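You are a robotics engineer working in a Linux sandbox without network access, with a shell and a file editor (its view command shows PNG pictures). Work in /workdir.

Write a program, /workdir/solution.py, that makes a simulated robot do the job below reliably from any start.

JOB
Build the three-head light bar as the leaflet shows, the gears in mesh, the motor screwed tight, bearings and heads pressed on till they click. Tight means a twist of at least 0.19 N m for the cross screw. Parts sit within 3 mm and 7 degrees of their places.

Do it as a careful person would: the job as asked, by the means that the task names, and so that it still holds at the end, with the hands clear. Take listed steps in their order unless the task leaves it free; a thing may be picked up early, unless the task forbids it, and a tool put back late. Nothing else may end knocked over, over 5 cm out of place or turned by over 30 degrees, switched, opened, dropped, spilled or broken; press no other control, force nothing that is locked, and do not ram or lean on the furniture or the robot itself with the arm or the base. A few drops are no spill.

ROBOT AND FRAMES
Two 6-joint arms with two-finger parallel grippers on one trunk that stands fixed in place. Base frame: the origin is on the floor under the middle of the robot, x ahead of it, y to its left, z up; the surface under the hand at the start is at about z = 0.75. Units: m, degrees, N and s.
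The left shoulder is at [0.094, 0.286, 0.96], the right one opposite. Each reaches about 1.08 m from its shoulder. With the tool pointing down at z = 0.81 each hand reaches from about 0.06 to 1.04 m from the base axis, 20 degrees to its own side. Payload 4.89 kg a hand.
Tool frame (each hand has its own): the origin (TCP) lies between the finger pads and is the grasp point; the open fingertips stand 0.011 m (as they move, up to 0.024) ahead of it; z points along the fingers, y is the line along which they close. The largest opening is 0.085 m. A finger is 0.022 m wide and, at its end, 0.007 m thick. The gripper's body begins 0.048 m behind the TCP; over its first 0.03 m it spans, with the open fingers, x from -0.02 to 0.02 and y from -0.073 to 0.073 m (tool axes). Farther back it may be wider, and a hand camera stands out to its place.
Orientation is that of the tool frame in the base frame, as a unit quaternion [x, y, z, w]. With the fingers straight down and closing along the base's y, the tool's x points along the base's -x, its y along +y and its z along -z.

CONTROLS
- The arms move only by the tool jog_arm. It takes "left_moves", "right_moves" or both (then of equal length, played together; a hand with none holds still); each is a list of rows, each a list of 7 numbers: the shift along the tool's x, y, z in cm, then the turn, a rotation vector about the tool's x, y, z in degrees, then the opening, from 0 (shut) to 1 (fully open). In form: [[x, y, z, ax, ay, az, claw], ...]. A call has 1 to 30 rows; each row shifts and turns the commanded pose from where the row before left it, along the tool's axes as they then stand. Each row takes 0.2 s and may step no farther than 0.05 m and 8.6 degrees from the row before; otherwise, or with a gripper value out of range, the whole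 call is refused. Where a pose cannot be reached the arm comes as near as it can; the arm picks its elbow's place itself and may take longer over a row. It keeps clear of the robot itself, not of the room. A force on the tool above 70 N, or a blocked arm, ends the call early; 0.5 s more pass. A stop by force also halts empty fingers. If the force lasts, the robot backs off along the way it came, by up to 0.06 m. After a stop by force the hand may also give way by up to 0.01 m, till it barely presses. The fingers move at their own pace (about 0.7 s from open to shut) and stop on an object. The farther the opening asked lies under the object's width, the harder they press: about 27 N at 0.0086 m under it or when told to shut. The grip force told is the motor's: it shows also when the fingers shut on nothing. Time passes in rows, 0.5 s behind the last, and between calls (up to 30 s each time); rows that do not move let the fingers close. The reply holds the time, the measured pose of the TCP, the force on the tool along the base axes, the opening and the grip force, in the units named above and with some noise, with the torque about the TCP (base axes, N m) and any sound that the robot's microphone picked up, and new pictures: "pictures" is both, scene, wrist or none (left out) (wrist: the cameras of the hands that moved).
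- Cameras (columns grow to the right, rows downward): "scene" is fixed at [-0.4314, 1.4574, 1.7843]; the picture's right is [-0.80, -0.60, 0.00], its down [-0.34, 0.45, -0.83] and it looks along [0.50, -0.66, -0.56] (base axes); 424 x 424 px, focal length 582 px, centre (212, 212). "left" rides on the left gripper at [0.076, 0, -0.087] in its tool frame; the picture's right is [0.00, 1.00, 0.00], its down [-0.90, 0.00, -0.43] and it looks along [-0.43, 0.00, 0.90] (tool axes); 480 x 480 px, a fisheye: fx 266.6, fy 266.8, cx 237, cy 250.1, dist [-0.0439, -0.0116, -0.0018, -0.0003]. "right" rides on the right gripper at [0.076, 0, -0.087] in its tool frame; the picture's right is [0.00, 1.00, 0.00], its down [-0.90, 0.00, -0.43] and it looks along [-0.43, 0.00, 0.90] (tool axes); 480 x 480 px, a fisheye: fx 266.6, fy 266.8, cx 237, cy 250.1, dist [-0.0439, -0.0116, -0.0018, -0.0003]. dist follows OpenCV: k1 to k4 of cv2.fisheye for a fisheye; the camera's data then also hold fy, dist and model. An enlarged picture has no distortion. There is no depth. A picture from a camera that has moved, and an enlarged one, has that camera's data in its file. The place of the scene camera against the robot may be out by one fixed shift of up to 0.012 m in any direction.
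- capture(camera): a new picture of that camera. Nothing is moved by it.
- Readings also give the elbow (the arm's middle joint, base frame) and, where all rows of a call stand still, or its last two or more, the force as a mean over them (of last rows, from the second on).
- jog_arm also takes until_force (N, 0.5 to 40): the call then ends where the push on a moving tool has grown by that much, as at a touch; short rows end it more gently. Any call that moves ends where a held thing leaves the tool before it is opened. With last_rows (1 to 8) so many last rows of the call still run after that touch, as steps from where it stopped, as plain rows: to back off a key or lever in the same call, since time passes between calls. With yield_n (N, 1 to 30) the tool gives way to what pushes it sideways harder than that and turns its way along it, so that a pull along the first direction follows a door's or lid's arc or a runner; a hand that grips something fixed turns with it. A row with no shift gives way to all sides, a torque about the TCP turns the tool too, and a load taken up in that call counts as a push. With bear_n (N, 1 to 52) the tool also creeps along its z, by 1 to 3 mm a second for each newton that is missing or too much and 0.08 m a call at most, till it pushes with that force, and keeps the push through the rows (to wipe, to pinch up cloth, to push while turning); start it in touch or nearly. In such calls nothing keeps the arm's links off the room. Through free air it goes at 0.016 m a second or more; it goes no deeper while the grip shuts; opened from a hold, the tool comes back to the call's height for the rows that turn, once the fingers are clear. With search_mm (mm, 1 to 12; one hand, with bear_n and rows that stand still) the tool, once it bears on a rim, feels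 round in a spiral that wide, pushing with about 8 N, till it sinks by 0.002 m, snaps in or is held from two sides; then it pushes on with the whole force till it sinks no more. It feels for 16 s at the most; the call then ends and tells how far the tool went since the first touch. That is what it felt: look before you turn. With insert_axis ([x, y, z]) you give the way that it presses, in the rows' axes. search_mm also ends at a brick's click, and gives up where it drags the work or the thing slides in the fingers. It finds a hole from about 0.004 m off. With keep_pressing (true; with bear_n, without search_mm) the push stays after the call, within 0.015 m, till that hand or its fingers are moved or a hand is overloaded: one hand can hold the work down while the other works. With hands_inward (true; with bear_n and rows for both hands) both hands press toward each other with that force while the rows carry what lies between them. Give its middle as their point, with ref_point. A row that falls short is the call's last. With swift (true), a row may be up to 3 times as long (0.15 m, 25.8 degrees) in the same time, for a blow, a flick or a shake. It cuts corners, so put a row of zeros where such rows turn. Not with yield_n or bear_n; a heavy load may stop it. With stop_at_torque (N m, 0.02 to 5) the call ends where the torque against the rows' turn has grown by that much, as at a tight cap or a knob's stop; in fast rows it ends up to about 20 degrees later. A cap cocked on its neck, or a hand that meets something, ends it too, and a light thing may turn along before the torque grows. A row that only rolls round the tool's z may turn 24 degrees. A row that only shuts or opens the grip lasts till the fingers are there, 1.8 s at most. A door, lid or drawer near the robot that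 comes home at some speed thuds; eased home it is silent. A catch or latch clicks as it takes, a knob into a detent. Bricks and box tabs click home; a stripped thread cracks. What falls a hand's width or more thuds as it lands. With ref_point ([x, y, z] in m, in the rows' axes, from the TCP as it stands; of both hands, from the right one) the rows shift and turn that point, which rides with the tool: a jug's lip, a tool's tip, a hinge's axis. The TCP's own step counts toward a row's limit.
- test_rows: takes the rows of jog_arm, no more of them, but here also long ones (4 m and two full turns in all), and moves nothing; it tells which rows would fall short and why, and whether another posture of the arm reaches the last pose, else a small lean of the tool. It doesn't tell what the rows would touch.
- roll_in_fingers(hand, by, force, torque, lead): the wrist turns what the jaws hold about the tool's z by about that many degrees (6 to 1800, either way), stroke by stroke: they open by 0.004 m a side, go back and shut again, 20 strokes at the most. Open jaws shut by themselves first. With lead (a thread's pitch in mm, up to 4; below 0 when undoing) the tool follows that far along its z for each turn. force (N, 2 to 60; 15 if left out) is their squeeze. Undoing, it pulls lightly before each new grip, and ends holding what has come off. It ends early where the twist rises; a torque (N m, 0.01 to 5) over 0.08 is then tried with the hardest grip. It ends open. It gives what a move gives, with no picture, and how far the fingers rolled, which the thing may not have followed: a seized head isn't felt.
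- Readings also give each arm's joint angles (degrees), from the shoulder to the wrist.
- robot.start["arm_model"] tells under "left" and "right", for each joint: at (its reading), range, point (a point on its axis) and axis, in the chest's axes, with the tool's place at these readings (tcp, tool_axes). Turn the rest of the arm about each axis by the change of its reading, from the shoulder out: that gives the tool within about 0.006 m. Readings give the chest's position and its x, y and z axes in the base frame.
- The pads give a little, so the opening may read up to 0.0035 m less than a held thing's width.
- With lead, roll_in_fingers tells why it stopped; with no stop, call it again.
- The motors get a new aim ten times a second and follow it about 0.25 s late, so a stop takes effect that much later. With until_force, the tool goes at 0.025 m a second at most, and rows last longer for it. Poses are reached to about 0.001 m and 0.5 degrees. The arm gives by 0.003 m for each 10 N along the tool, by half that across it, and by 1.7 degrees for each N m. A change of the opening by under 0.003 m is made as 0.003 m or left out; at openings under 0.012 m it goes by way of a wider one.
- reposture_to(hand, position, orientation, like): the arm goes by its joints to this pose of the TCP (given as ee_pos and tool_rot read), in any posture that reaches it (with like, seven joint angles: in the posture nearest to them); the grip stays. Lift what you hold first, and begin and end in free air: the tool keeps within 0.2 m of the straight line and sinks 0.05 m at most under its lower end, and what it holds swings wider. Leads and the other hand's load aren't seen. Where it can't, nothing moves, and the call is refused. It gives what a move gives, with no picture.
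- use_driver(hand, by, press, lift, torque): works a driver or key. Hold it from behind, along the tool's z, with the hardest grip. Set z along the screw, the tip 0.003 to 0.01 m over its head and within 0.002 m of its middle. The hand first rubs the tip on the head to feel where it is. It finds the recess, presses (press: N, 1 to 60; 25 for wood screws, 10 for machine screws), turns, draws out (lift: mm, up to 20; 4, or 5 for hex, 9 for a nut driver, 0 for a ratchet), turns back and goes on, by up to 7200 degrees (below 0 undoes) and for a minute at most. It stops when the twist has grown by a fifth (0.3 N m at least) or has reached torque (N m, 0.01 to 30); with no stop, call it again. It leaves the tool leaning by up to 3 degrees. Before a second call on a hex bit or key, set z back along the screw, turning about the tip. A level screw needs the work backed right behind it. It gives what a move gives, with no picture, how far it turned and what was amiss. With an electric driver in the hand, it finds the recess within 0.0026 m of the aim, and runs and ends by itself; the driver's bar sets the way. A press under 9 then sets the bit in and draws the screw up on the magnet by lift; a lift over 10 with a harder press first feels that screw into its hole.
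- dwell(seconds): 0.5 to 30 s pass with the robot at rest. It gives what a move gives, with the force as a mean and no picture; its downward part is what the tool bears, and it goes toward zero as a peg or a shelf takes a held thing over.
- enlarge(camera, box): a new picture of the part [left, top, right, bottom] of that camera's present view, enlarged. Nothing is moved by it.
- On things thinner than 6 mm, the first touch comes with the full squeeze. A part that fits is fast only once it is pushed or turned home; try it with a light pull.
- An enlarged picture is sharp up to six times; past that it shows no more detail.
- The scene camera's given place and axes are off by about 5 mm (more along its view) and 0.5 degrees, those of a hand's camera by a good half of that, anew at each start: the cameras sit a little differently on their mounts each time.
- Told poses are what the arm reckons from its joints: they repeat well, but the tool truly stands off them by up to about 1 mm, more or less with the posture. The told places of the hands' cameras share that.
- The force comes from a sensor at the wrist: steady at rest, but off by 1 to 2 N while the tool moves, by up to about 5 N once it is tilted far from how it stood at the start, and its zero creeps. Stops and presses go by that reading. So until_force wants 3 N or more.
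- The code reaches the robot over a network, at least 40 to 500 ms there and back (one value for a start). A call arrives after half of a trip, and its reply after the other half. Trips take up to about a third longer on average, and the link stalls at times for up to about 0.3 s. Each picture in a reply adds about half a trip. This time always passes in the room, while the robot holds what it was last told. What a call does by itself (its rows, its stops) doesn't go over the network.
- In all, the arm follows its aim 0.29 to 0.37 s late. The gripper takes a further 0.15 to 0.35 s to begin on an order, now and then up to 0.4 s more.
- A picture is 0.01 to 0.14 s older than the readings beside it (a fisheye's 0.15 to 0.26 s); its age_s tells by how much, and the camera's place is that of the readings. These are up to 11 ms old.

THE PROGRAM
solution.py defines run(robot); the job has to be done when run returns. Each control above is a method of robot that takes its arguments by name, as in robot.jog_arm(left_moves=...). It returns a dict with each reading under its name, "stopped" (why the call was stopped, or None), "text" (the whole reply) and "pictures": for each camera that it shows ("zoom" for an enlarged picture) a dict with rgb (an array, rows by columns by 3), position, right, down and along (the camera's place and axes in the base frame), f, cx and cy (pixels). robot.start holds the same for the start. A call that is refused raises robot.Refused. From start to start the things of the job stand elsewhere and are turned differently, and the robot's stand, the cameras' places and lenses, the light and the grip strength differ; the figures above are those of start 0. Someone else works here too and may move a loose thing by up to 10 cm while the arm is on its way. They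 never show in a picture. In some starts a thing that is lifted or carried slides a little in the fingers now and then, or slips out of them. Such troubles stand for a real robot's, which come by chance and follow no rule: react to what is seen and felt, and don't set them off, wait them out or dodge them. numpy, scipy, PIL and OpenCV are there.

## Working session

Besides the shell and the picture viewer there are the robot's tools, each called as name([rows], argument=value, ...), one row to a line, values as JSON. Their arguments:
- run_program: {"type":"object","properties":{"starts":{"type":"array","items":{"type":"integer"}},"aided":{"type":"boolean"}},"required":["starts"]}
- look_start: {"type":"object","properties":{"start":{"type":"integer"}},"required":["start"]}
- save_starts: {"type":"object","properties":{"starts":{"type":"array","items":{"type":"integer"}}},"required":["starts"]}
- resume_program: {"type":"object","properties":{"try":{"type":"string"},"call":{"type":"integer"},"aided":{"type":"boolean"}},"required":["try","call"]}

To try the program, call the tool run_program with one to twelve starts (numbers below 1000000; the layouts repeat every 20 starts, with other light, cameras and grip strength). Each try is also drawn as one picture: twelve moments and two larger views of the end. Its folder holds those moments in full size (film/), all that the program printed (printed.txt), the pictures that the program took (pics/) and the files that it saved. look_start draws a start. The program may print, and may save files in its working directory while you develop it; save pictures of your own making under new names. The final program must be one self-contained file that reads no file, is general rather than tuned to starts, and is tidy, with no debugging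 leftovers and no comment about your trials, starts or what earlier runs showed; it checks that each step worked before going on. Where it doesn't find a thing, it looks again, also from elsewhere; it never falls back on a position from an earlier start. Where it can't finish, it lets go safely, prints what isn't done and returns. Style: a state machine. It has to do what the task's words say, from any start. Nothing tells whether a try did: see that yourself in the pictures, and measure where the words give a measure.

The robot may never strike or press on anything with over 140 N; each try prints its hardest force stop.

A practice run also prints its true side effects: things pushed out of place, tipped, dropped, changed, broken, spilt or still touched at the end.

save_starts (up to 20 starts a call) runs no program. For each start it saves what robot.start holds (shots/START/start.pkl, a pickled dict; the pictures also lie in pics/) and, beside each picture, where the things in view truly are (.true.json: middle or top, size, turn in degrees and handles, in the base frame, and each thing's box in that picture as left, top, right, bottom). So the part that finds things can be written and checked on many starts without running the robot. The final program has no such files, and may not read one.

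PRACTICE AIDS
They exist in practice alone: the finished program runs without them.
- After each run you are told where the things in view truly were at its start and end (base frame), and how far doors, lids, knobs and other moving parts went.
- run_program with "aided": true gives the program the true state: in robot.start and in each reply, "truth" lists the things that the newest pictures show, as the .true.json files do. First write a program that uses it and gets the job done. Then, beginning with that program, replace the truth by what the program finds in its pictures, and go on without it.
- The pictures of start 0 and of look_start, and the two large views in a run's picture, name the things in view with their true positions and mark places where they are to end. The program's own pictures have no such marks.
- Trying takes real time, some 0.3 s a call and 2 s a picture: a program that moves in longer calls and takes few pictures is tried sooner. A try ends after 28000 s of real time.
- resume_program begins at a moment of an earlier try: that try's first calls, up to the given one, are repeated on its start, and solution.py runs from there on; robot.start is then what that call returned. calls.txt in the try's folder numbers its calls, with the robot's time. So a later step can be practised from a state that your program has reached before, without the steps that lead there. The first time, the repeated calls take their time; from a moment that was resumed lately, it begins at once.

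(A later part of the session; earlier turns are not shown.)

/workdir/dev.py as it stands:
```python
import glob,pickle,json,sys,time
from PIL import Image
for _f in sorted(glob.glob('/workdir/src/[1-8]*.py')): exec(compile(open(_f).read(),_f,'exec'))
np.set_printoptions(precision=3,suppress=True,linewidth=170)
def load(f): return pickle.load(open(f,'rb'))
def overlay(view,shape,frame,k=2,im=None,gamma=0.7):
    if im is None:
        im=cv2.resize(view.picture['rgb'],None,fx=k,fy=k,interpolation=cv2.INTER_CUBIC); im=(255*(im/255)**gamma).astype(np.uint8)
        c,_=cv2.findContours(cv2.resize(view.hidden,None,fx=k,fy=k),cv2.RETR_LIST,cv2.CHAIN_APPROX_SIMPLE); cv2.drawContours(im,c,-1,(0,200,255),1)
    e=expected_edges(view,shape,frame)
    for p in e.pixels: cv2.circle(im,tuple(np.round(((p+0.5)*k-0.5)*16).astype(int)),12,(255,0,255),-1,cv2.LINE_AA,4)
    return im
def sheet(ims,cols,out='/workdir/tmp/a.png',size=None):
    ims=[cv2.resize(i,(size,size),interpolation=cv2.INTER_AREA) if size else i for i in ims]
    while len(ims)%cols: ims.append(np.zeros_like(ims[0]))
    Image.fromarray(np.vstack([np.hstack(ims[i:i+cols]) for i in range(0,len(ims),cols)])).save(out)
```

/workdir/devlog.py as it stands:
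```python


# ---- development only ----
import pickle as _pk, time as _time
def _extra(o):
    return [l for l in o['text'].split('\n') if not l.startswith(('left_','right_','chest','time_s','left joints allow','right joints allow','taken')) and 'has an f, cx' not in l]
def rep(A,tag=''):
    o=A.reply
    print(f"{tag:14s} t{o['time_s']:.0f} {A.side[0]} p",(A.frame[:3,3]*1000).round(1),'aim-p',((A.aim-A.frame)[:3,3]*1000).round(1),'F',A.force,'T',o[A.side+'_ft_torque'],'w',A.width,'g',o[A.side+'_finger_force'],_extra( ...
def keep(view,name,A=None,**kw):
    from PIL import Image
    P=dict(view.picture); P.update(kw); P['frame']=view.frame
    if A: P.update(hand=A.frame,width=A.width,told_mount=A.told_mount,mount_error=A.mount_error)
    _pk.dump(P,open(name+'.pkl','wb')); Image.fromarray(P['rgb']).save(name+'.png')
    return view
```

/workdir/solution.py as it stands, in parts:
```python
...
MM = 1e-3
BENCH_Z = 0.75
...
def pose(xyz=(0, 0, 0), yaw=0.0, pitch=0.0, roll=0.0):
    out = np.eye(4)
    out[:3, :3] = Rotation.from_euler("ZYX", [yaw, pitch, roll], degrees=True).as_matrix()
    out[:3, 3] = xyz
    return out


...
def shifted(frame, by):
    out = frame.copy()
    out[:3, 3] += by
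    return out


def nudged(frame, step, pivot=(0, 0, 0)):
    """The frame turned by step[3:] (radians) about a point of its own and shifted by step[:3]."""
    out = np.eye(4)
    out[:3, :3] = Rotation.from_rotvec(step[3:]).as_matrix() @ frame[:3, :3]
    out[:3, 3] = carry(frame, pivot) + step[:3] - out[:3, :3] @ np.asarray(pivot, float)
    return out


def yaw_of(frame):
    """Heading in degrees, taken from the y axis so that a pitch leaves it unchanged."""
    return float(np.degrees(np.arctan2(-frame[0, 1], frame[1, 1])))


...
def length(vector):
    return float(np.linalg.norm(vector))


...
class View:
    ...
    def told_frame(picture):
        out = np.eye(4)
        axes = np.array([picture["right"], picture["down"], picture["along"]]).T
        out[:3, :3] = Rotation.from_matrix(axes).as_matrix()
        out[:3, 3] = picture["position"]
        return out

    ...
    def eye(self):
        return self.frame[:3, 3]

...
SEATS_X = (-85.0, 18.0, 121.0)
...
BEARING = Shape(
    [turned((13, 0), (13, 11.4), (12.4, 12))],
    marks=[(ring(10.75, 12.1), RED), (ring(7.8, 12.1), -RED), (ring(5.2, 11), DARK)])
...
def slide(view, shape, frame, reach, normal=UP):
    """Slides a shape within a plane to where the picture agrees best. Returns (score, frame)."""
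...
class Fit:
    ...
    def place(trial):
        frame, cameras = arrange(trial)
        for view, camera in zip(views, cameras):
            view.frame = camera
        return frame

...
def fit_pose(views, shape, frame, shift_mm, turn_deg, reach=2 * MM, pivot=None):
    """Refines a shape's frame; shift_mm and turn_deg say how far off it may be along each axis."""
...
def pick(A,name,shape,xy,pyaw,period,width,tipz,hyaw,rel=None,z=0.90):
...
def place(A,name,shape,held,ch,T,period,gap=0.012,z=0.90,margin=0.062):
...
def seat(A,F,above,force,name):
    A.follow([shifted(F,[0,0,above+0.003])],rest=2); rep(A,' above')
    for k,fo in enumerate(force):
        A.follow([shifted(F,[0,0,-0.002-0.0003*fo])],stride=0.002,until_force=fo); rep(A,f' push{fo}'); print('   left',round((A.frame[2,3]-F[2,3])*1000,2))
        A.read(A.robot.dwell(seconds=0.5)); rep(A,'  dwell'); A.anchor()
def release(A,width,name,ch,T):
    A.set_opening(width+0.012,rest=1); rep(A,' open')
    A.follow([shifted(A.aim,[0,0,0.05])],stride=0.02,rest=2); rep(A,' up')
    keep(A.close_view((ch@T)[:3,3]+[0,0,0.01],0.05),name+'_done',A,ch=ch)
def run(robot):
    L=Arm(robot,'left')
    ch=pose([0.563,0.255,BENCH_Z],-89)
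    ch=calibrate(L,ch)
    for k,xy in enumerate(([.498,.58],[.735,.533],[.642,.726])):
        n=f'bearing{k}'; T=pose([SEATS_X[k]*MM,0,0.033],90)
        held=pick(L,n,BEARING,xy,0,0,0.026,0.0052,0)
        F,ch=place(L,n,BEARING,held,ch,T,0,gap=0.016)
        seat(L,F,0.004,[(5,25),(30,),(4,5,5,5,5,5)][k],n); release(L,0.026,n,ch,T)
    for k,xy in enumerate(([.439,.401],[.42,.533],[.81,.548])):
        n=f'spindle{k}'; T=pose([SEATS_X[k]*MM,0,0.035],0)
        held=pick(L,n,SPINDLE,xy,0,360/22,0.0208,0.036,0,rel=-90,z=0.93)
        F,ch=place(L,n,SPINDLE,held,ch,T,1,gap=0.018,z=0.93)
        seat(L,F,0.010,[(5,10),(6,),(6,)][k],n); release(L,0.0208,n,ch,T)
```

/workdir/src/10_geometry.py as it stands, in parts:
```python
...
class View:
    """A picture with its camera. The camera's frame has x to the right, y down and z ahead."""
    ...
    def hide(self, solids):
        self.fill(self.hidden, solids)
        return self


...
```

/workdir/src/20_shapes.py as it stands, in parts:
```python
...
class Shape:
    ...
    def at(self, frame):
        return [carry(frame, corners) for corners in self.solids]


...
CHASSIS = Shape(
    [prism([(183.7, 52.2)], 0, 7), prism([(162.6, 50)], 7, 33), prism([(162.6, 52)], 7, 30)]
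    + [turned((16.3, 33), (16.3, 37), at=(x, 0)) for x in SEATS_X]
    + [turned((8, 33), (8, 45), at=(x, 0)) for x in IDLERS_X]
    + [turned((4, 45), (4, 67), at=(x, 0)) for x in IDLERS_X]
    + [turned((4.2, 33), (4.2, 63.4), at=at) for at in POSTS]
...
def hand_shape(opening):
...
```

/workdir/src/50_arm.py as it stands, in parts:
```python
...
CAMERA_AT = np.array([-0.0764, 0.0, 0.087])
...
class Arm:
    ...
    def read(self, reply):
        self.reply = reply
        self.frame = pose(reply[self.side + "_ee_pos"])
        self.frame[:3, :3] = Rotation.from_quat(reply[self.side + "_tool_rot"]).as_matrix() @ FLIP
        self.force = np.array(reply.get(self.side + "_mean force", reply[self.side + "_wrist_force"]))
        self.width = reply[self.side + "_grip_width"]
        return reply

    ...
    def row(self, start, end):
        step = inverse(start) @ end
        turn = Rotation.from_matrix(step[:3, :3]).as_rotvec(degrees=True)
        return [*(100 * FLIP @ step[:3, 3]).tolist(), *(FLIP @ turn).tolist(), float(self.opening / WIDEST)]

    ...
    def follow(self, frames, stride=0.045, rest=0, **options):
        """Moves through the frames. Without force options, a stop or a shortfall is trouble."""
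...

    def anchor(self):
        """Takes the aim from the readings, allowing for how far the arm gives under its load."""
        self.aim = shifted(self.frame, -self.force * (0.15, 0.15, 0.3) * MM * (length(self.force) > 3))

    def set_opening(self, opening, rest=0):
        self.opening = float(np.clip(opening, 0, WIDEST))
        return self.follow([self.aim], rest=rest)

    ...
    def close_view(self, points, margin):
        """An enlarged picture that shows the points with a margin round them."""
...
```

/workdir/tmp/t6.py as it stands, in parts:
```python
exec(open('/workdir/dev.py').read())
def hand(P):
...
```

run_program(starts=[0])

```text
start 0: the program ran to its end; ended at 179 s after 112 calls; force stops 0; side effects: none; picture: runs/008_start0/film.png
truly, at the start (base frame, m): short bar chassis middle [0.563, 0.255, 0.783], turned -89.0 degrees; geared spindle middle [0.81, 0.548, 0.785], turned 124.0 degrees; geared spindle middle [0.439, 0.401, 0.785], turned 64.0 degrees; geared spindle middle [0.42, 0.533, 0.785], turned -135.0 degrees; idler gear middle [0.707, 0.381, 0.76], turned -46.0 degrees; motor sleeve middle [0.444, 0.2, 0.763], turned 49.0 degrees; end block middle [0.718, 0.29, 0.768], turned -57.0 degrees; idler gear middle [0.747, 0.138, 0.76], turned -29.0 degrees; motor sleeve middle [0.758, 0.065, 0.763], turned -44.0 degrees; end block middle [0.67, 0.175, 0.768], turned 2.0 degrees; drive motor middle [0.465, 0.729, 0.772], turned -157.0 degrees; ball bearing middle [0.498, 0.58, 0.756], turned -11.0 degrees; beam head middle [0.422, -0.107, 0.77], turned 120.0 degrees; ball bearing middle [0.735, 0.533, 0.756], turned -36.0 degrees; beam head middle [0.549, -0.04, 0.77], turned -2.0 degrees; ball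 bearing middle [0.642, 0.726, 0.756], turned -75.0 degrees
truly, at the end (base frame, m): short bar chassis middle [0.563, 0.255, 0.783], turned -89.0 degrees; geared spindle middle [0.497, 0.11, 0.784], turned 96.0 degrees; geared spindle middle [0.563, 0.341, 0.821], turned 56.0 degrees; geared spindle middle [0.564, 0.238, 0.821], turned -138.0 degrees; idler gear middle [0.707, 0.381, 0.76], turned -46.0 degrees; motor sleeve middle [0.444, 0.2, 0.763], turned 49.0 degrees; end block middle [0.718, 0.29, 0.768], turned -57.0 degrees; idler gear middle [0.747, 0.138, 0.76], turned -29.0 degrees; motor sleeve middle [0.758, 0.065, 0.763], turned -44.0 degrees; end block middle [0.67, 0.175, 0.768], turned 2.0 degrees; drive motor middle [0.465, 0.729, 0.772], turned -157.0 degrees; ball bearing middle [0.563, 0.341, 0.79], turned -15.0 degrees; beam head middle [0.422, -0.107, 0.77], turned 120.0 degrees; ball bearing middle [0.564, 0.238, 0.79], turned -37.0 degrees; beam head middle [0.549, -0.04, 0.77], turned -2.0 degrees; ball bearing middle [0.565, 0.134, 0.79], turned -76.0 degrees
3] T [0.0, 0.06, 0.01] w 0.0208 g 26.6 
 hover         t146 l p [564.8 238.3 862.1] aim-p [-0.4 -0.2  0.1] F [ 0.87  0.08 -0.29] T [-0.04, 0.09, 0.01] w 0.0208 g 27.2 
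 held 0.75 [ -0.56   0.   -58.97] [ -0.6   -0.11 -59.04] axis [0.07 0.44] yaw -90.1 -90.3
 site 0.92 [ 1.17 -0.28 -0.04  0.04  0.08 -0.37]
 corr [  0.83  -0.37 -17.84]
 above         t148 l p [566.3 238.1 856.6] aim-p [-1.1 -0.4  0.8] F [ 0.18  0.06 -0.13] T [-0.01, 0.04, 0.01] w 0.0208 g 26.9 
 push6         t150 l p [566.6 238.1 845.5] aim-p [0. 0. 0.] F [ 0.6 -0.1  0.8] T [0.03, 0.07, 0.01] w 0.0208 g 26.8 ["stopped in row 8 (left hand): the force on the tool changed by as much as was asked; the commanded pose now lies on the row's line, as far along as the tool got"]
   left 1.12
  dwell        t151 l p [566.6 238.1 845.5] aim-p [0. 0. 0.] F [0.46 0.01 0.73] T [0.0, 0.07, 0.01] w 0.0208 g 26.1 
 open          t153 l p [566.6 238.1 845.6] aim-p [ 0.   0.  -0.1] F [0.41 0.   0.61] T [0.01, 0.05, 0.01] w 0.0328 g 0.0 
 up            t154 l p [565.9 238.  895.4] aim-p [0.7 0.1 0.1] F [ 0.24  0.09 -0.16] T [-0.02, 0.07, -0.01] w 0.0328 g 0.1 
spindle2 look 0.14 [807.8 549.1 750. ] 0.5
 down          t163 l p [808.  548.5 810.6] aim-p [-0.2  0.6 -0.7] F [0.67 0.16 0.33] T [0.03, 0.09, 0.01] w 0.0324 g 0.0 
 grip          t165 l p [808.  548.5 810.8] aim-p [-0.2  0.6 -0.9] F [ 0.63 -0.05  0.62] T [0.02, 0.1, 0.0] w 0.0208 g 26.8 
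 hover         t171 l p [563.9 135.2 864.4] aim-p [ 1.6 -0.4 -0.4] F [ 0.78 -0.15 -0.18] T [0.01, 0.07, 0.01] w 0.0208 g 26.8 
 held 0.21 [ -0.33   0.   -60.8 ] [ -0.26   0.12 -60.78] axis [-0.03 -0.22] yaw -89.8 -89.5
 site 1.0 [ 1.11 -0.4   0.09  0.13 -0.02  0.66]
 corr [  2.56  -0.79 -18.31]
 above         t173 l p [566.1 134.1 859.2] aim-p [ 2.  -0.1 -0.5] F [ 0.44 -0.06  0.02] T [0.01, 0.05, 0.01] w 0.0208 g 26.9 
 push6         t175 l p [566.8 134.6 857. ] aim-p [0. 0. 0.] F [ 0.5 -0.2  1.2] T [0.01, 0.03, 0.0] w 0.0208 g 26.9 ["stopped in row 4 (left hand): the force on the tool changed by as much as was asked; the commanded pose now lies on the row's line, as far along as the tool got"]
   left 11.29
  dwell        t176 l p [566.8 134.6 857. ] aim-p [0. 0. 0.] F [0.62 0.02 1.  ] T [-0.04, 0.04, 0.01] w 0.0208 g 26.8 
 open          t177 l p [566.8 134.6 857.1] aim-p [ 0.   0.  -0.1] F [0.48 0.05 0.5 ] T [0.01, 0.07, 0.01] w 0.0328 g 0.0 
 up            t179 l p [566.7 134.7 907. ] aim-p [ 0.1 -0.1  0. ] F [ 0.6  -0.04 -0.01] T [0.0, 0.1, -0.02] w 0.0328 g 0.1
```

```bash
cd /workdir; sed -e 's/the force on the tool changed by as much as was asked; the commanded pose now lies on the row.s line, as far along as the tool got/TOUCH/' -e 's/ T \[[^]]*\]//' runs/008_start0/printed.txt | grep -v -e '^ up' -e '^ open' -e '^ down' | head -80 | cut -c1-250
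```

```text
cal view 0.7632183908045977 [563.98 257.22 747.79] -89.46
cal view 0.9972067039106145 [564.68 255.78 748.18] -89.51
cal view 0.7251908396946565 [563.15 253.91 747.72] -89.46
cal view 0.9972826086956522 [564.2  256.45 747.74] -89.52
cal 0.7483912483912484 [ 1.200e+00  6.900e-01 -1.000e-02 -6.000e-02  1.700e-01 -1.534e+01
  1.300e-01  1.160e+00 -1.660e+00 -1.590e+00 -3.280e+00  5.980e+00] [ 6.800e-01  1.090e+00 -1.000e-02 -1.500e-01  2.100e-01 -1.537e+01
 -8.000e-02  7.200e-01 -2.090e+00 -1.400e+00 -2.210e+00  6.730e+00]
bearing0 look 0.95 [499.4 579.8 750.3] 0.0
 grip          t28 l p [498.6 579.8 778.8] aim-p [0.8 0.  0. ] F [0.25 0.26 0.48] w 0.0252 g 27.1 
 hover         t33 l p [562.4 341.3 827.6] aim-p [ 0.3 -0.2 -0.1] F [ 0.59  0.   -0.13] w 0.0252 g 26.6 
 held 0.84 [  0.85   0.   -28.48] [  0.46  -0.18 -28.52] axis [-0.16  0.01] yaw -0.2 -0.2
 site 0.87 [ 0.12 -0.29  0.17 -0.02  0.01 -0.09]
 corr [  0.83  -0.31 -15.94]
 above         t35 l p [563.8 341.  818.3] aim-p [-0.3 -0.2  0.2] F [ 0.52 -0.04  0.19] w 0.0252 g 27.1 
 push5         t36 l p [563.4 340.9 815. ] aim-p [0. 0. 0.] F [-0.3  0.   0.3] w 0.0252 g 27.0 ["stopped in row 4 (left hand): TOUCH"]
   left 3.48
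  dwell        t37 l p [563.5 340.9 815.2] aim-p [-0.1  0.  -0.2] F [-0.75  0.24  0.21] w 0.0252 g 26.6 
 push25        t40 l p [563.6 341.2 810.9] aim-p [ 0.9  0.  -7. ] F [-6.3 -0.1 23.4] w 0.0252 g 26.8 
   left -0.62
  dwell        t41 l p [563.6 341.2 810.9] aim-p [ 0.9  0.  -7. ] F [-5.95  0.08 22.87] w 0.0252 g 26.8 
bearing1 look 0.94 [736.2 533.5 750.3] -0.0
 grip          t54 l p [736.  533.2 777.8] aim-p [0.2 0.3 1. ] F [ 0.33 -0.14  0.43] w 0.0256 g 27.0 
 hover         t60 l p [562.1 237.9 825.3] aim-p [ 1.8 -0.1  1.4] F [ 0.85 -0.2  -0.2 ] w 0.0256 g 26.4 
 held 0.83 [ -0.06   0.   -27.51] [ -0.05  -0.14 -27.35] axis [0.33 0.09] yaw 0.3 0.3
 site 0.89 [ 1.13 -0.19  0.28  0.03 -0.04  0.04]
 corr [  2.7   -0.19 -14.5 ]
 above         t62 l p [565.2 237.3 816.7] aim-p [1.4 0.3 2.5] F [ 0.48 -0.07  0.22] w 0.0256 g 26.8 
 push30        t65 l p [565.8 237.4 811.1] aim-p [0. 0. 0.] F [-0.4 -0.3  2.4] w 0.0256 g 27.0 ["stopped in row 10 (left hand): TOUCH"]
   left -1.07
  dwell        t66 l p [565.8 237.4 811.2] aim-p [ 0.   0.  -0.1] F [0.15 0.1  1.48] w 0.0256 g 27.2 
bearing2 look 0.95 [643.4 726.4 750.4] 0.0
 grip          t79 l p [640.1 726.9 776.9] aim-p [ 3.3 -0.5  1.9] F [0.29 0.06 0.72] w 0.0252 g 26.3 
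 hover         t86 l p [561.4 134.4 825.7] aim-p [0.4 0.2 0.2] F [ 0.68  0.06 -0.24] w 0.0252 g 26.9 
 held 0.88 [  3.34   0.   -26.44] [  3.16  -0.06 -26.48] axis [-0.17 -0.58] yaw 0.0 0.0
 site 0.96 [ 1.04 -0.45 -0.17  0.05  0.07 -0.38]
 corr [  1.76  -0.04 -15.92]
 above         t88 l p [563.2 134.1 816.8] aim-p [0.4 0.5 0.2] F [0.45 0.   0.04] w 0.0252 g 26.5 
 push4         t89 l p [563.  133.9 811.2] aim-p [0. 0. 0.] F [0.3 0.  1.3] w 0.0252 g 26.6 ["stopped in row 6 (left hand): TOUCH"]
   left 1.22
  dwell        t90 l p [563.  134.  811.2] aim-p [ 0.  -0.1  0. ] F [0.1  0.   0.87] w 0.0252 g 26.8 
 push5         t92 l p [563.1 133.9 811.2] aim-p [0. 0. 0.] F [ 0.3 -0.3  1.8] w 0.0252 g 26.7 ["stopped in row 3 (left hand): TOUCH"]
   left 1.22
  dwell        t93 l p [563.1 133.9 811.2] aim-p [0. 0. 0.] F [ 0.44 -0.01  0.96] w 0.0252 g 27.0 
 push5         t94 l p [563.3 133.6 811.3] aim-p [0. 0. 0.] F [-0.1 -0.1  2.2] w 0.0252 g 27.2 ["stopped in row 3 (left hand): TOUCH"]
   left 1.32
  dwell        t95 l p [563.2 133.7 811.3] aim-p [ 0.1 -0.1  0. ] F [ 0.11 -0.06  1.17] w 0.0252 g 26.7 
 push5         t97 l p [563.2 133.7 811.3] aim-p [0. 0. 0.] F [0.3 0.1 1.6] w 0.0252 g 27.3 ["stopped in row 3 (left hand): TOUCH"]
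   left 1.32
  dwell        t98 l p [563.2 133.7 811.3] aim-p [0. 0. 0.] F [ 0.35 -0.05  1.14] w 0.0252 g 26.9 
 push5         t99 l p [563.3 133.9 811.2] aim-p [0. 0. 0.] F [ 0.2 -0.1  0.9] w 0.0252 g 26.5 ["stopped in row 3 (left hand): TOUCH"]
   left 1.22
  dwell        t100 l p [563.2 133.8 811.2] aim-p [0.1 0.1 0. ] F [0.3  0.05 0.47] w 0.0252 g 26.4 
 push5         t102 l p [563.3 133.8 811.2] aim-p [0. 0. 0.] F [ 0.4 -0.1  0.6] w 0.0252 g 26.8 ["stopped in row 3 (left hand): TOUCH"]
   left 1.22
  dwell        t103 l p [563.3 133.8 811.2] aim-p [0. 0. 0.] F [0.4  0.   0.62] w 0.0252 g 26.9 
spindle0 look 0.68 [440.7 400.8 750.1] -2.4
 grip          t115 l p [441.8 401.  811.7] aim-p [-1.1 -0.2 -1.8] F [0.37 0.01 0.8 ] w 0.0208 g 26.7 
 hover         t120 l p [567.4 339.9 866.2] aim-p [-0.5  0.3 -1.3] F [ 0.7   0.21 -0.33] w 0.0204 g 26.8 
 held 0.18 [ -1.03   0.   -61.64] [-2.740e+00 -5.000e-02 -6.174e+01] axis [0.33 0.39] yaw -89.9 -89.4
 site 0.97 [-2.24  0.92 -0.02  0.05  0.09  0.47]
 corr [ -0.78   0.98 -19.22]
 above         t122 l p [566.2 340.7 859.7] aim-p [-0.1  0.4 -1. ] F [-1.46  0.38  3.01] w 0.0204 g 26.6 
 push5         t124 l p [566.  340.7 855.3] aim-p [0. 0. 0.] F [-0.1  0.2  0.8] w 0.0204 g 26.7 ["stopped in row 5 (left hand): TOUCH"]
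   left 9.6
  dwell        t125 l p [566.2 340.9 855.4] aim-p [-0.2 -0.2 -0.1] F [-1.39 -0.75  1.21] w 0.0204 g 27.5 
 push10        t127 l p [566.8 341.  855.3] aim-p [0. 0. 0.] F [0.4 0.1 1.6] w 0.0204 g 26.9 ["stopped in row 5 (left hand): TOUCH"]
   left 9.6
  dwell        t128 l p [566.4 340.8 855.3] aim-p [0.4 0.2 0. ] F [-0.15 -0.57  0.93] w 0.0204 g 26.9 
spindle1 look 0.65 [421.8 532.8 750. ] -4.1
 grip          t140 l p [422.2 532.9 809. ] aim-p [-0.4 -0.1  0.9] F [0.42 0.4  0.43] w 0.0208 g 26.6 
 hover         t146 l p [564.8 238.3 862.1] aim-p [-0.4 -0.2  0.1] F [ 0.87  0.08 -0.29] w 0.0208 g 27.2 
 held 0.75 [ -0.56   0.   -58.97] [ -0.6   -0.11 -59.04] axis [0.07 0.44] yaw -90.1 -90.3
 site 0.92 [ 1.17 -0.28 -0.04  0.04  0.08 -0.37]
 corr [  0.83  -0.37 -17.84]
 above         t148 l p [566.3 238.1 856.6] aim-p [-1.1 -0.4  0.8] F [ 0.18  0.06 -0.13] w 0.0208 g 26.9 
 push6         t150 l p [566.6 238.1 845.5] aim-p [0. 0. 0.] F [ 0.6 -0.1  0.8] w 0.0208 g 26.8 ["stopped in row 8 (left hand): TOUCH"]
   left 1.12
  dwell        t151 l p [566.6 238.1 845.5] aim-p [0. 0. 0.] F [0.46 0.01 0.73] w 0.0208 g 26.1 
spindle2 look 0.14 [807.8 549.1 750. ] 0.5
 grip          t165 l p [808.  548.5 810.8] aim-p [-0.2  0.6 -0.9] F [ 0.63 -0.05  0.62] w 0.0208 g 26.8 
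```

```bash
cd /workdir && cat > tmp/ov.py <<'E'
exec(open('/workdir/dev.py').read())
# usage: ov.py cols size rundir names...
import re
ims=[]
for n in sys.argv[4:]:
    P=load(f'{sys.argv[3]}/{n}.pkl'); v=View(P,P['frame'])
    if 'hand' in P: v.hide(hand_shape(P['width']).at(P['hand'])[:-2])
    sh=globals().get(re.match('[a-z]*',n).group().upper())
    im=None
    if 'part' in P: im=overlay(v,sh,P['part']); v.hide(sh.at(P['part']))
    if 'ch' in P: im=overlay(v,CHASSIS,P['ch'],im=im)
    if im is None: im=cv2.resize(P['rgb'],(960,960))
    im=im[::-1,::-1].copy(); cv2.putText(im,n,(5,35),0,1.2,(255,255,0),2); ims.append(im)
sheet(ims,int(sys.argv[1]),size=int(sys.argv[2]))
E
python3 tmp/ov.py 4 420 runs/008_start0 bearing0_look bearing0_held bearing0_site bearing0_done spindle0_look spindle0_held spindle0_site spindle0_done spindle2_look spindle2_held spindle2_site spindle2_done
```

```text
(no output)
```

View /workdir/tmp/a.png

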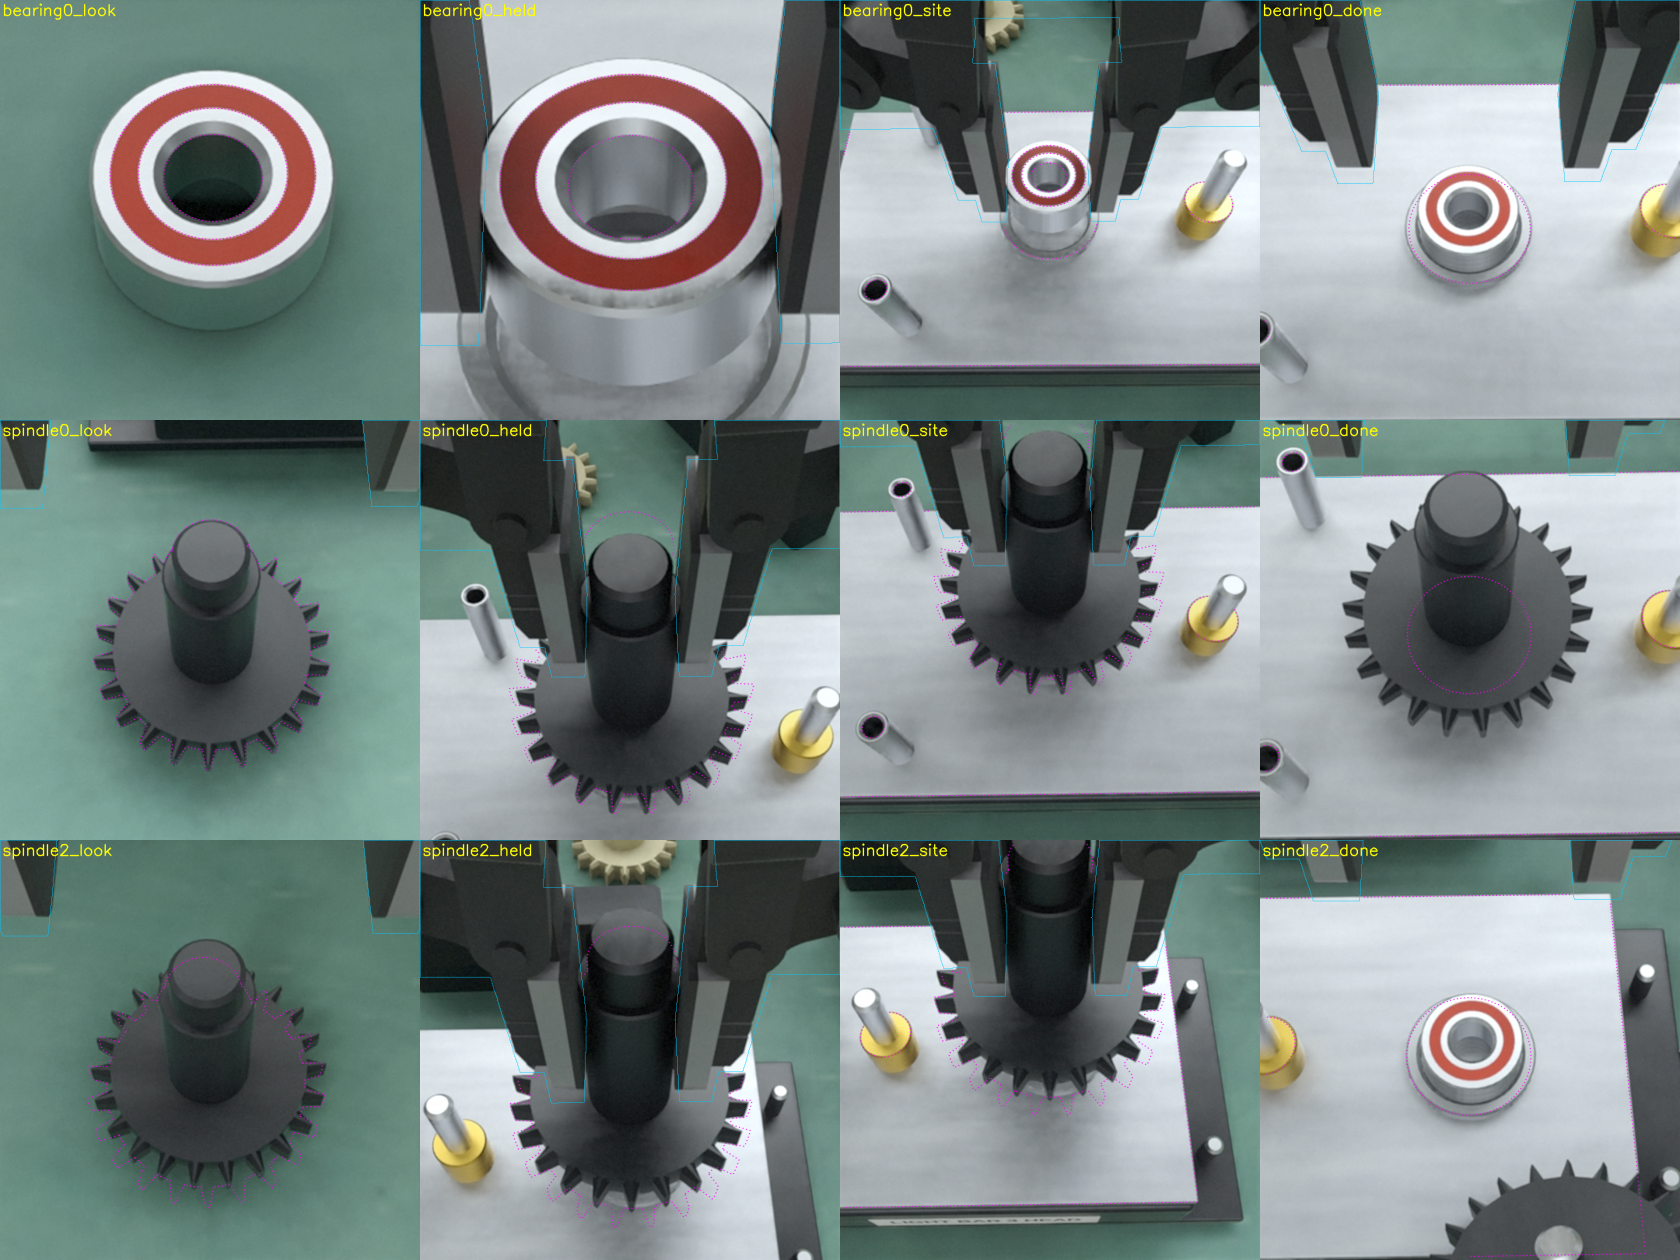

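```bash
cd /workdir && sed -n 15,42p runs/008_start0/calls.txt | cut -c1-260; grep -il click runs/008_start0/*.txt; python3 tmp/ov.py 4 480 runs/008_start0 cal_left0 cal_left1 cal_left2 cal_left3
```

```text
15 32.7 s jog_arm
16 32.9 s enlarge
17 33.2 s enlarge
18 34.8 s jog_arm
19 36.3 s jog_arm
20 37.4 s dwell
21 39.6 s jog_arm
22 40.7 s dwell
23 43.1 s jog_arm
24 44.9 s jog_arm
25 45.1 s enlarge
26 48.6 s jog_arm
27 48.8 s enlarge
28 50.8 s jog_arm
29 52.2 s jog_arm
30 54.1 s jog_arm
31 55.5 s jog_arm
32 59.7 s jog_arm
33 59.8 s enlarge
34 60.2 s enlarge
35 61.8 s jog_arm
36 64.8 s jog_arm
37 66.0 s dwell
38 67.5 s jog_arm
39 69.3 s jog_arm
40 69.4 s enlarge
41 74.0 s jog_arm
42 74.2 s enlarge
```

View /workdir/tmp/a.png

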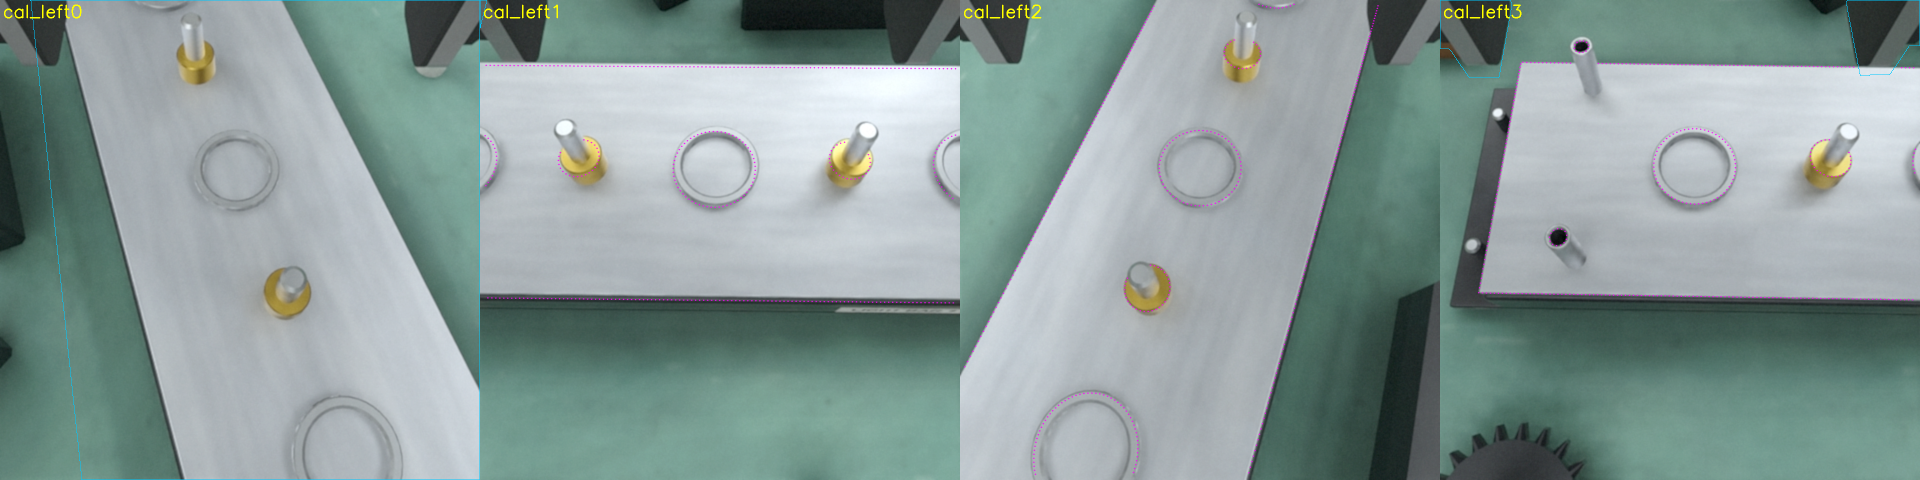

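```bash
cd /workdir && python3 - <<'E'
s=open('src/50_arm.py').read()
a=s.index('    def anchor(self)'); b=s.index('    def set_opening')
s=s[:a]+'''    def anchor(self):
        """Takes the aim's place from the readings, allowing for how far the arm gives under load."""
        self.aim[:3, 3] = self.frame[:3, 3] - self.force * (0.15, 0.15, 0.3) * MM * (length(self.force) > 3)

'''+s[b:]
open('src/50_arm.py','w').write(s)
s=open('exp1.py').read()
s=s[:s.index('def run(robot)')]
open('exp_common.py','w').write(s)
E
cat > exp1.py <<'E'
def run(robot):
    L=Arm(robot,'left')
    ch=pose([0.5637,0.256,BENCH_Z],-89.5)
    X=[0.4994,0.5798,0.762]
    for k,yaw in enumerate(list(range(-135,166,30))+[135,75,15,-45]):
        L.follow([pose([X[0],X[1],0.93 if k==0 else 0.86],yaw)]*(k==0)+[pose([X[0],X[1],0.86],yaw)],rest=4)
        v=L.close_view(X,0.015)
        P=slide(v,BEARING,pose([X[0],X[1],.748]),0.006)[1]; f=fit_pose([v],BEARING,P,(3,3,0.01),(.01,.01,.01))
        t=View.told_frame(v.picture)
        print(yaw,round(f.match,2),(f.frame[:2,3]*1000).round(2),'tcp',(L.frame[:3,3]*1000).round(1),'cam-lever',((t[:3,3]-L.aim[:3,:3]@CAMERA_AT)*1000).round(1),'drift',((t-v.frame)[:3,3]*1000).round(2),'yaw',round(yaw_of(L.frame),2))
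    L.mount_error=nudged(np.eye(4),np.array([-0.97,0.34,-3.1,-0.7,3.1,-3.35])*MM)
    for k,xy in enumerate(([.498,.58],[.735,.533],[.642,.726])):
        n=f'bearing{k}'; T=pose([SEATS_X[k]*MM,0,0.033],90)
        held=pick(L,n,BEARING,xy,0,0,0.026,0.0065,0)
        F,ch=place(L,n,BEARING,held,ch,T,0,gap=0.012)
        seat(L,F,0.004,(5,),n)
        def bear(**kw):
            o=L.follow([L.aim],rest=4,**kw); rep(L,'bear'); print('   left',round((L.frame[2,3]-F[2,3])*1000,2),kw,[k for k in o if not k.startswith(('left','right'))])
        if k==0:
            for fo in (8,14,20,26,34,42): bear(bear_n=fo)
        if k==1:
            bear(bear_n=30,search_mm=2)
        if k==2:
            L.set_opening(0.036,rest=1); L.follow([shifted(L.aim,[0,0,0.015])]); L.set_opening(0.012,rest=1)
            L.follow([shifted(L.aim,[0,0,-0.015])],stride=0.002,until_force=4); rep(L,'touch')
            for fo in (8,14,20,26,34,42): bear(bear_n=fo)
            L.follow([shifted(L.aim,[0,0,0.005])])
        release(L,0.026,n,ch,T); L.anchor()
E
cat src/[1-5]*.py devlog.py exp_common.py exp1.py > solution.py; python3 -c "import solution"
cat > show.sh <<'E'
sed -e 's/the force on the tool changed by as much as was asked; the commanded pose now lies on the row.s line, as far along as the tool got/TOUCH/' -e 's/ T \[[^]]*\]//' $1/printed.txt | grep -v -e '^ up' -e '^ open' -e '^ down' | tr -s ' '
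E
```

```text
(no output)
```

run_program(starts=[0], aided=true)

```text
start 0: the program ran to its end; ended at 152 s after 93 calls; force stops 0; side effects: none; picture: runs/009_start0/film.png
truly, at the start (base frame, m): short bar chassis middle [0.563, 0.255, 0.783], turned -89.0 degrees; geared spindle middle [0.81, 0.548, 0.785], turned 124.0 degrees; geared spindle middle [0.439, 0.401, 0.785], turned 64.0 degrees; geared spindle middle [0.42, 0.533, 0.785], turned -135.0 degrees; idler gear middle [0.707, 0.381, 0.76], turned -46.0 degrees; motor sleeve middle [0.444, 0.2, 0.763], turned 49.0 degrees; end block middle [0.718, 0.29, 0.768], turned -57.0 degrees; idler gear middle [0.747, 0.138, 0.76], turned -29.0 degrees; motor sleeve middle [0.758, 0.065, 0.763], turned -44.0 degrees; end block middle [0.67, 0.175, 0.768], turned 2.0 degrees; drive motor middle [0.465, 0.729, 0.772], turned -157.0 degrees; ball bearing middle [0.498, 0.58, 0.756], turned -11.0 degrees; beam head middle [0.422, -0.107, 0.77], turned 120.0 degrees; ball bearing middle [0.735, 0.533, 0.756], turned -36.0 degrees; beam head middle [0.549, -0.04, 0.77], turned -2.0 degrees; ball bearing middle [0.642, 0.726, 0.756], turned -75.0 degrees
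truly, at the end (base frame, m): short bar chassis middle [0.564, 0.255, 0.783], turned -89.0 degrees; geared spindle middle [0.81, 0.548, 0.785], turned 124.0 degrees; geared spindle middle [0.439, 0.401, 0.785], turned 64.0 degrees; geared spindle middle [0.42, 0.533, 0.785], turned -135.0 degrees; idler gear middle [0.707, 0.381, 0.76], turned -46.0 degrees; motor sleeve middle [0.444, 0.2, 0.763], turned 49.0 degrees; end block middle [0.718, 0.29, 0.768], turned -57.0 degrees; idler gear middle [0.747, 0.138, 0.76], turned -29.0 degrees; motor sleeve middle [0.758, 0.065, 0.763], turned -44.0 degrees; end block middle [0.67, 0.175, 0.768], turned 2.0 degrees; drive motor middle [0.465, 0.729, 0.772], turned -157.0 degrees; ball bearing middle [0.563, 0.341, 0.79], turned -13.0 degrees; beam head middle [0.422, -0.107, 0.77], turned 120.0 degrees; ball bearing middle [0.564, 0.238, 0.79], turned -41.0 degrees; beam head middle [0.549, -0.04, 0.77], turned -2.0 degrees; ball bearing middle [0.565, 0.134, 0.789], turned -74.0 degrees
 l p [555.9 134.2 814. ] aim-p [-3.7  1.1 -1. ] F [ 0.44 -0.04  0.14] T [0.03, 0.08, 0.0] w 0.0252 g 26.5 
 push5         t129 l p [556.2 134.  811.3] aim-p [0. 0. 0.] F [0.6 0.1 0.9] T [-0.01, 0.07, 0.01] w 0.0252 g 26.4 ["stopped in row 5 (left hand): the force on the tool changed by as much as was asked; the commanded pose now lies on the row's line, as far along as the tool got"]
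   left 5.35
  dwell        t130 l p [556.2 134.  811.3] aim-p [0. 0. 0.] F [0.39 0.09 0.72] T [0.0, 0.03, 0.02] w 0.0252 g 26.5 
touch          t136 l p [556.1 134.1 820.7] aim-p [0. 0. 0.] F [ 0.5 -0.1  1.4] T [0.02, 0.1, 0.0] w 0.0124 g 0.0 ["stopped in row 5 (left hand): the force on the tool changed by as much as was asked; the commanded pose now lies on the row's line, as far along as the tool got"]
bear           t138 l p [556.1 134.1 820.4] aim-p [ 0.1 -0.  -2.1] F [-0.99  0.23  6.87] T [0.08, 0.09, 0.0] w 0.0124 g 0.1 
   left 14.45 {'bear_n': 8} ['stopped', 'text', 'time_s', 'chest position', 'chest axes', 'truth', 'pictures']
bear           t140 l p [556.  134.1 820.2] aim-p [ 0.4 -0.1 -3.9] F [-2.72  0.98 13.12] T [0.11, 0.08, 0.01] w 0.0124 g 0.3 
   left 14.25 {'bear_n': 14} ['stopped', 'text', 'time_s', 'chest position', 'chest axes', 'truth', 'pictures']
bear           t142 l p [556. 134. 820.] aim-p [ 0.7 -0.2 -5.6] F [-4.34  1.6  18.6 ] T [0.13, 0.09, 0.02] w 0.0124 g 0.4 
   left 14.05 {'bear_n': 20} ['stopped', 'text', 'time_s', 'chest position', 'chest axes', 'truth', 'pictures']
bear           t143 l p [556.  133.9 819.3] aim-p [ 0.9 -0.2 -7.3] F [-5.74  1.54 24.27] T [0.29, 0.1, 0.05] w 0.0128 g 1.4 ['heard: snap']
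   left 13.35 {'bear_n': 26} ['stopped', 'text', 'time_s', 'chest position', 'chest axes', 'heard', 'truth', 'pictures']
bear           t145 l p [556.1 133.9 819.2] aim-p [ 1.3 -0.3 -9.7] F [-8.81  1.68 32.28] T [0.33, 0.18, 0.07] w 0.0128 g 1.7 
   left 13.25 {'bear_n': 34} ['stopped', 'text', 'time_s', 'chest position', 'chest axes', 'truth', 'pictures']
bear           t147 l p [556.1 133.9 819.2] aim-p [  1.7  -0.4 -12.2] F [-11.1    2.41  40.55] T [0.34, 0.18, 0.02] w 0.0128 g 1.7 
   left 13.25 {'bear_n': 42} ['stopped', 'text', 'time_s', 'chest position', 'chest axes', 'truth', 'pictures']
 open          t150 l p [556.7 134.1 818.4] aim-p [ 1.1 -0.6 -6.4] F [ 0.47 -0.06  1.2 ] T [0.01, 0.1, 0.0] w 0.0384 g 0.0 
 up            t152 l p [555.4 134.9 858.1] aim-p [ 2.4 -1.4  3.9] F [ 0.35  0.41 -0.2 ] T [-0.04, 0.06, -0.01] w 0.0384 g 0.1
```

```bash
cd /workdir && sh show.sh runs/009_start0 | head -58 | sed -e "s/\['stopped', 'text.*//" | cut -c1-330
```

```text
-135 0.96 [497.72 578.96] tcp [498.9 579.7 860.4] cam-lever [497.9 579.7 860.6] drift [-0.46 -0.54 0.18] yaw -134.72
-105 0.99 [498.42 578.82] tcp [499.3 580. 860.3] cam-lever [499. 579.3 860.4] drift [-0.37 -0.7 0.23] yaw -105.27
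-75 1.0 [498.88 579.21] tcp [499.2 579.9 860.2] cam-lever [498.6 579.5 860.2] drift [-0.5 -0.7 0.2] yaw -75.3
-45 1.0 [499.38 579.58] tcp [499.2 580. 860.2] cam-lever [499. 579.8 860.3] drift [-0.47 -0.56 0.21] yaw -44.92
-15 0.99 [499.26 579.92] tcp [499.1 579.9 860.1] cam-lever [498.7 579.5 860.2] drift [-0.39 -0.61 0.22] yaw -15.06
15 0.99 [499.13 580.51] tcp [499. 579.8 860. ] cam-lever [498.4 579.9 859.9] drift [-0.41 -0.58 0.19] yaw 14.82
45 1.0 [498.73 580.89] tcp [499.4 580.1 860.1] cam-lever [498.5 580.1 860.1] drift [-0.4 -0.52 0.19] yaw 44.67
75 1.0 [498.15 581.06] tcp [499.4 580.1 860. ] cam-lever [498.7 579.7 860.1] drift [-0.43 -0.53 0.19] yaw 75.05
105 0.99 [497.73 581. ] tcp [499.3 580.1 860. ] cam-lever [498.5 579.7 860.1] drift [-0.43 -0.53 0.17] yaw 104.95
135 0.95 [497.19 580.46] tcp [499.3 580.1 860. ] cam-lever [498.6 579.5 860.1] drift [-0.42 -0.51 0.16] yaw 134.97
165 0.95 [497.24 579.91] tcp [499.3 580.1 860. ] cam-lever [498.7 579.2 860.3] drift [-0.42 -0.52 0.18] yaw 164.83
135 0.96 [497.18 580.52] tcp [499.2 580. 860. ] cam-lever [498.7 579.7 860.1] drift [-0.43 -0.51 0.18] yaw 135.23
75 1.0 [498.18 581.21] tcp [499.2 579.9 859.9] cam-lever [498.4 579.7 860. ] drift [-0.45 -0.5 0.17] yaw 75.05
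15 1.0 [499.24 580.42] tcp [499.1 579.8 859.9] cam-lever [498.7 579.5 859.9] drift [-0.46 -0.51 0.16] yaw 15.06
-45 1.0 [499.19 579.55] tcp [499. 579.5 860.1] cam-lever [498.2 579.3 859.7] drift [-0.45 -0.49 0.14] yaw -44.77
bearing0 look 0.95 [498.5 579.9 750.7] 0.0
 grip t54 l p [499. 579.8 780.3] aim-p [-0.5 0.1 -0.2] F [ 0.29 -0.09 0.63] w 0.0256 g 26.9 
 hover t59 l p [563.4 340.4 825.2] aim-p [ 0.1 0.6 -0.6] F [ 0.76 -0.08 -0.12] w 0.0256 g 26.7 
 held 0.85 [ -0.56 0. -29.62] [ -0.37 0.34 -29.58] axis [ 0.1 -0.06] yaw 0.1 0.1
 site 0.84 [-0.01 -0.08 0.55 0. -0.1 4.59]
 corr [ -0.07 0.18 -12.08]
 above t61 l p [563.4 340.6 819.9] aim-p [ 0. 0.6 -0.4] F [0.21 0.14 0.05] w 0.0252 g 27.4 
 push5 t63 l p [563.4 340.8 814.6] aim-p [0. 0. 0.] F [0.4 0.1 1.1] w 0.0252 g 26.9 ["stopped in row 5 (left hand): TOUCH"]
 left 2.05
 dwell t64 l p [563.4 340.8 814.6] aim-p [0. 0. 0.] F [0.2 0.17 0.66] w 0.0252 g 26.7 
bear t66 l p [563.4 340.8 814.5] aim-p [ 0.2 -0. -2.1] F [-1.21 0.31 6.91] w 0.0252 g 27.1 
 left 1.95 {'bear_n': 8} 
bear t67 l p [563.6 341. 814.3] aim-p [ 0.4 -0.1 -3.8] F [-2.58 0.35 12.53] w 0.0252 g 26.9 
 left 1.75 {'bear_n': 14} 
bear t69 l p [564.2 341. 812.1] aim-p [ 0.5 -0.1 -5. ] F [-3.57 0.4 16.68] w 0.0252 g 26.7 
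 left -0.45 {'bear_n': 20} 
bear t71 l p [564.3 340.9 810.8] aim-p [ 0.5 -0. -6.9] F [-3.19 0.23 22.88] w 0.0252 g 27.1 
 left -1.75 {'bear_n': 26} 
bear t73 l p [564.4 340.9 810.8] aim-p [ 0.6 0. -9.6] F [-4.12 -0.2 32.14] w 0.0252 g 26.7 
 left -1.75 {'bear_n': 34} 
bear t74 l p [564.4 340.9 810.8] aim-p [ 0.9 0. -12.2] F [-6.06 -0.13 40.67] w 0.0252 g 26.8 
 left -1.75 {'bear_n': 42} 
bearing1 look 0.94 [735.3 533.5 750.7] -0.0
 grip t88 l p [735.2 533.3 780.7] aim-p [ 0.1 0.2 -0.6] F [ 0.26 -0.12 0.68] w 0.0256 g 26.7 
 hover t93 l p [564. 237.9 825.6] aim-p [ 0.3 0. -0.1] F [ 0.71 -0.33 0.05] w 0.0256 g 27.0 
 held 0.83 [ 1.000e-02 0.000e+00 -2.997e+01] [ 0.1 0.25 -29.38] axis [-0.04 -0.08] yaw 0.1 0.1
 site 0.85 [-0.06 -0.11 0.25 0.03 -0.04 0.36]
 corr [ 0.23 -0.27 -12.43]
 above t95 l p [564.8 237.3 820.7] aim-p [-0.3 0.4 -0.6] F [0.4 0.15 0.09] w 0.0256 g 26.4 
 push5 t97 l p [564.5 237.5 815. ] aim-p [0. 0. 0.] F [ 0.4 -0.2 0.9] w 0.0256 g 27.1 ["stopped in row 6 (left hand): TOUCH"]
 left 1.92
 dwell t98 l p [564.6 237.5 815. ] aim-p [-0.1 0. 0. ] F [ 0.21 -0.15 0.99] w 0.0256 g 26.6 
bear t106 l p [564.5 238. 811.5] aim-p [ 0. 0. -2.8] F [-0.13 -0.14 9.26] w 0.0252 g 27.2 ['the left tool went since the first touch: [-0.0001, 0.0009, -0.0033]', 'stopped in row 5 (left hand): it sank and bears again, or is held from two sides; the commanded pose is now the measured one']
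 left -1.58 {'bear_n': 30, 'search_mm': 2} 
bearing2 look 0.93 [642.5 726.5 750.8] -0.0
 grip t119 l p [632.9 726.8 774.6] aim-p [ 9.6 -0.3 5.5] F [0.44 0.57 1.54] w 0.0252 g 26.6 
 hover t125 l p [560.4 133.9 821.4] aim-p [-3.8 0.8 -1.6] F [ 0.73 0.11 -0.03] w 0.0252 g 27.5 
 held 0.94 [ 9.07 0. -23.99] [ 9.01 -0.2 -23.9 ] axis [ 1.17 -0.51] yaw -1.6 -1.6
 site 0.94 [-0.2 -0.59 0.07 0.04 0. 0.1 ]
 corr [ -4.42 0.62 -13.83]
 above t128 l p [555.9 134.2 814. ] aim-p [-3.7 1.1 -1. ] F [ 0.44 -0.04 0.14] w 0.0252 g 26.5 
 push5 t129 l p [556.2 134. 811.3] aim-p [0. 0. 0.] F [0.6 0.1 0.9] w 0.0252 g 26.4 ["stopped in row 5 (left hand): TOUCH"]
 left 5.35
```

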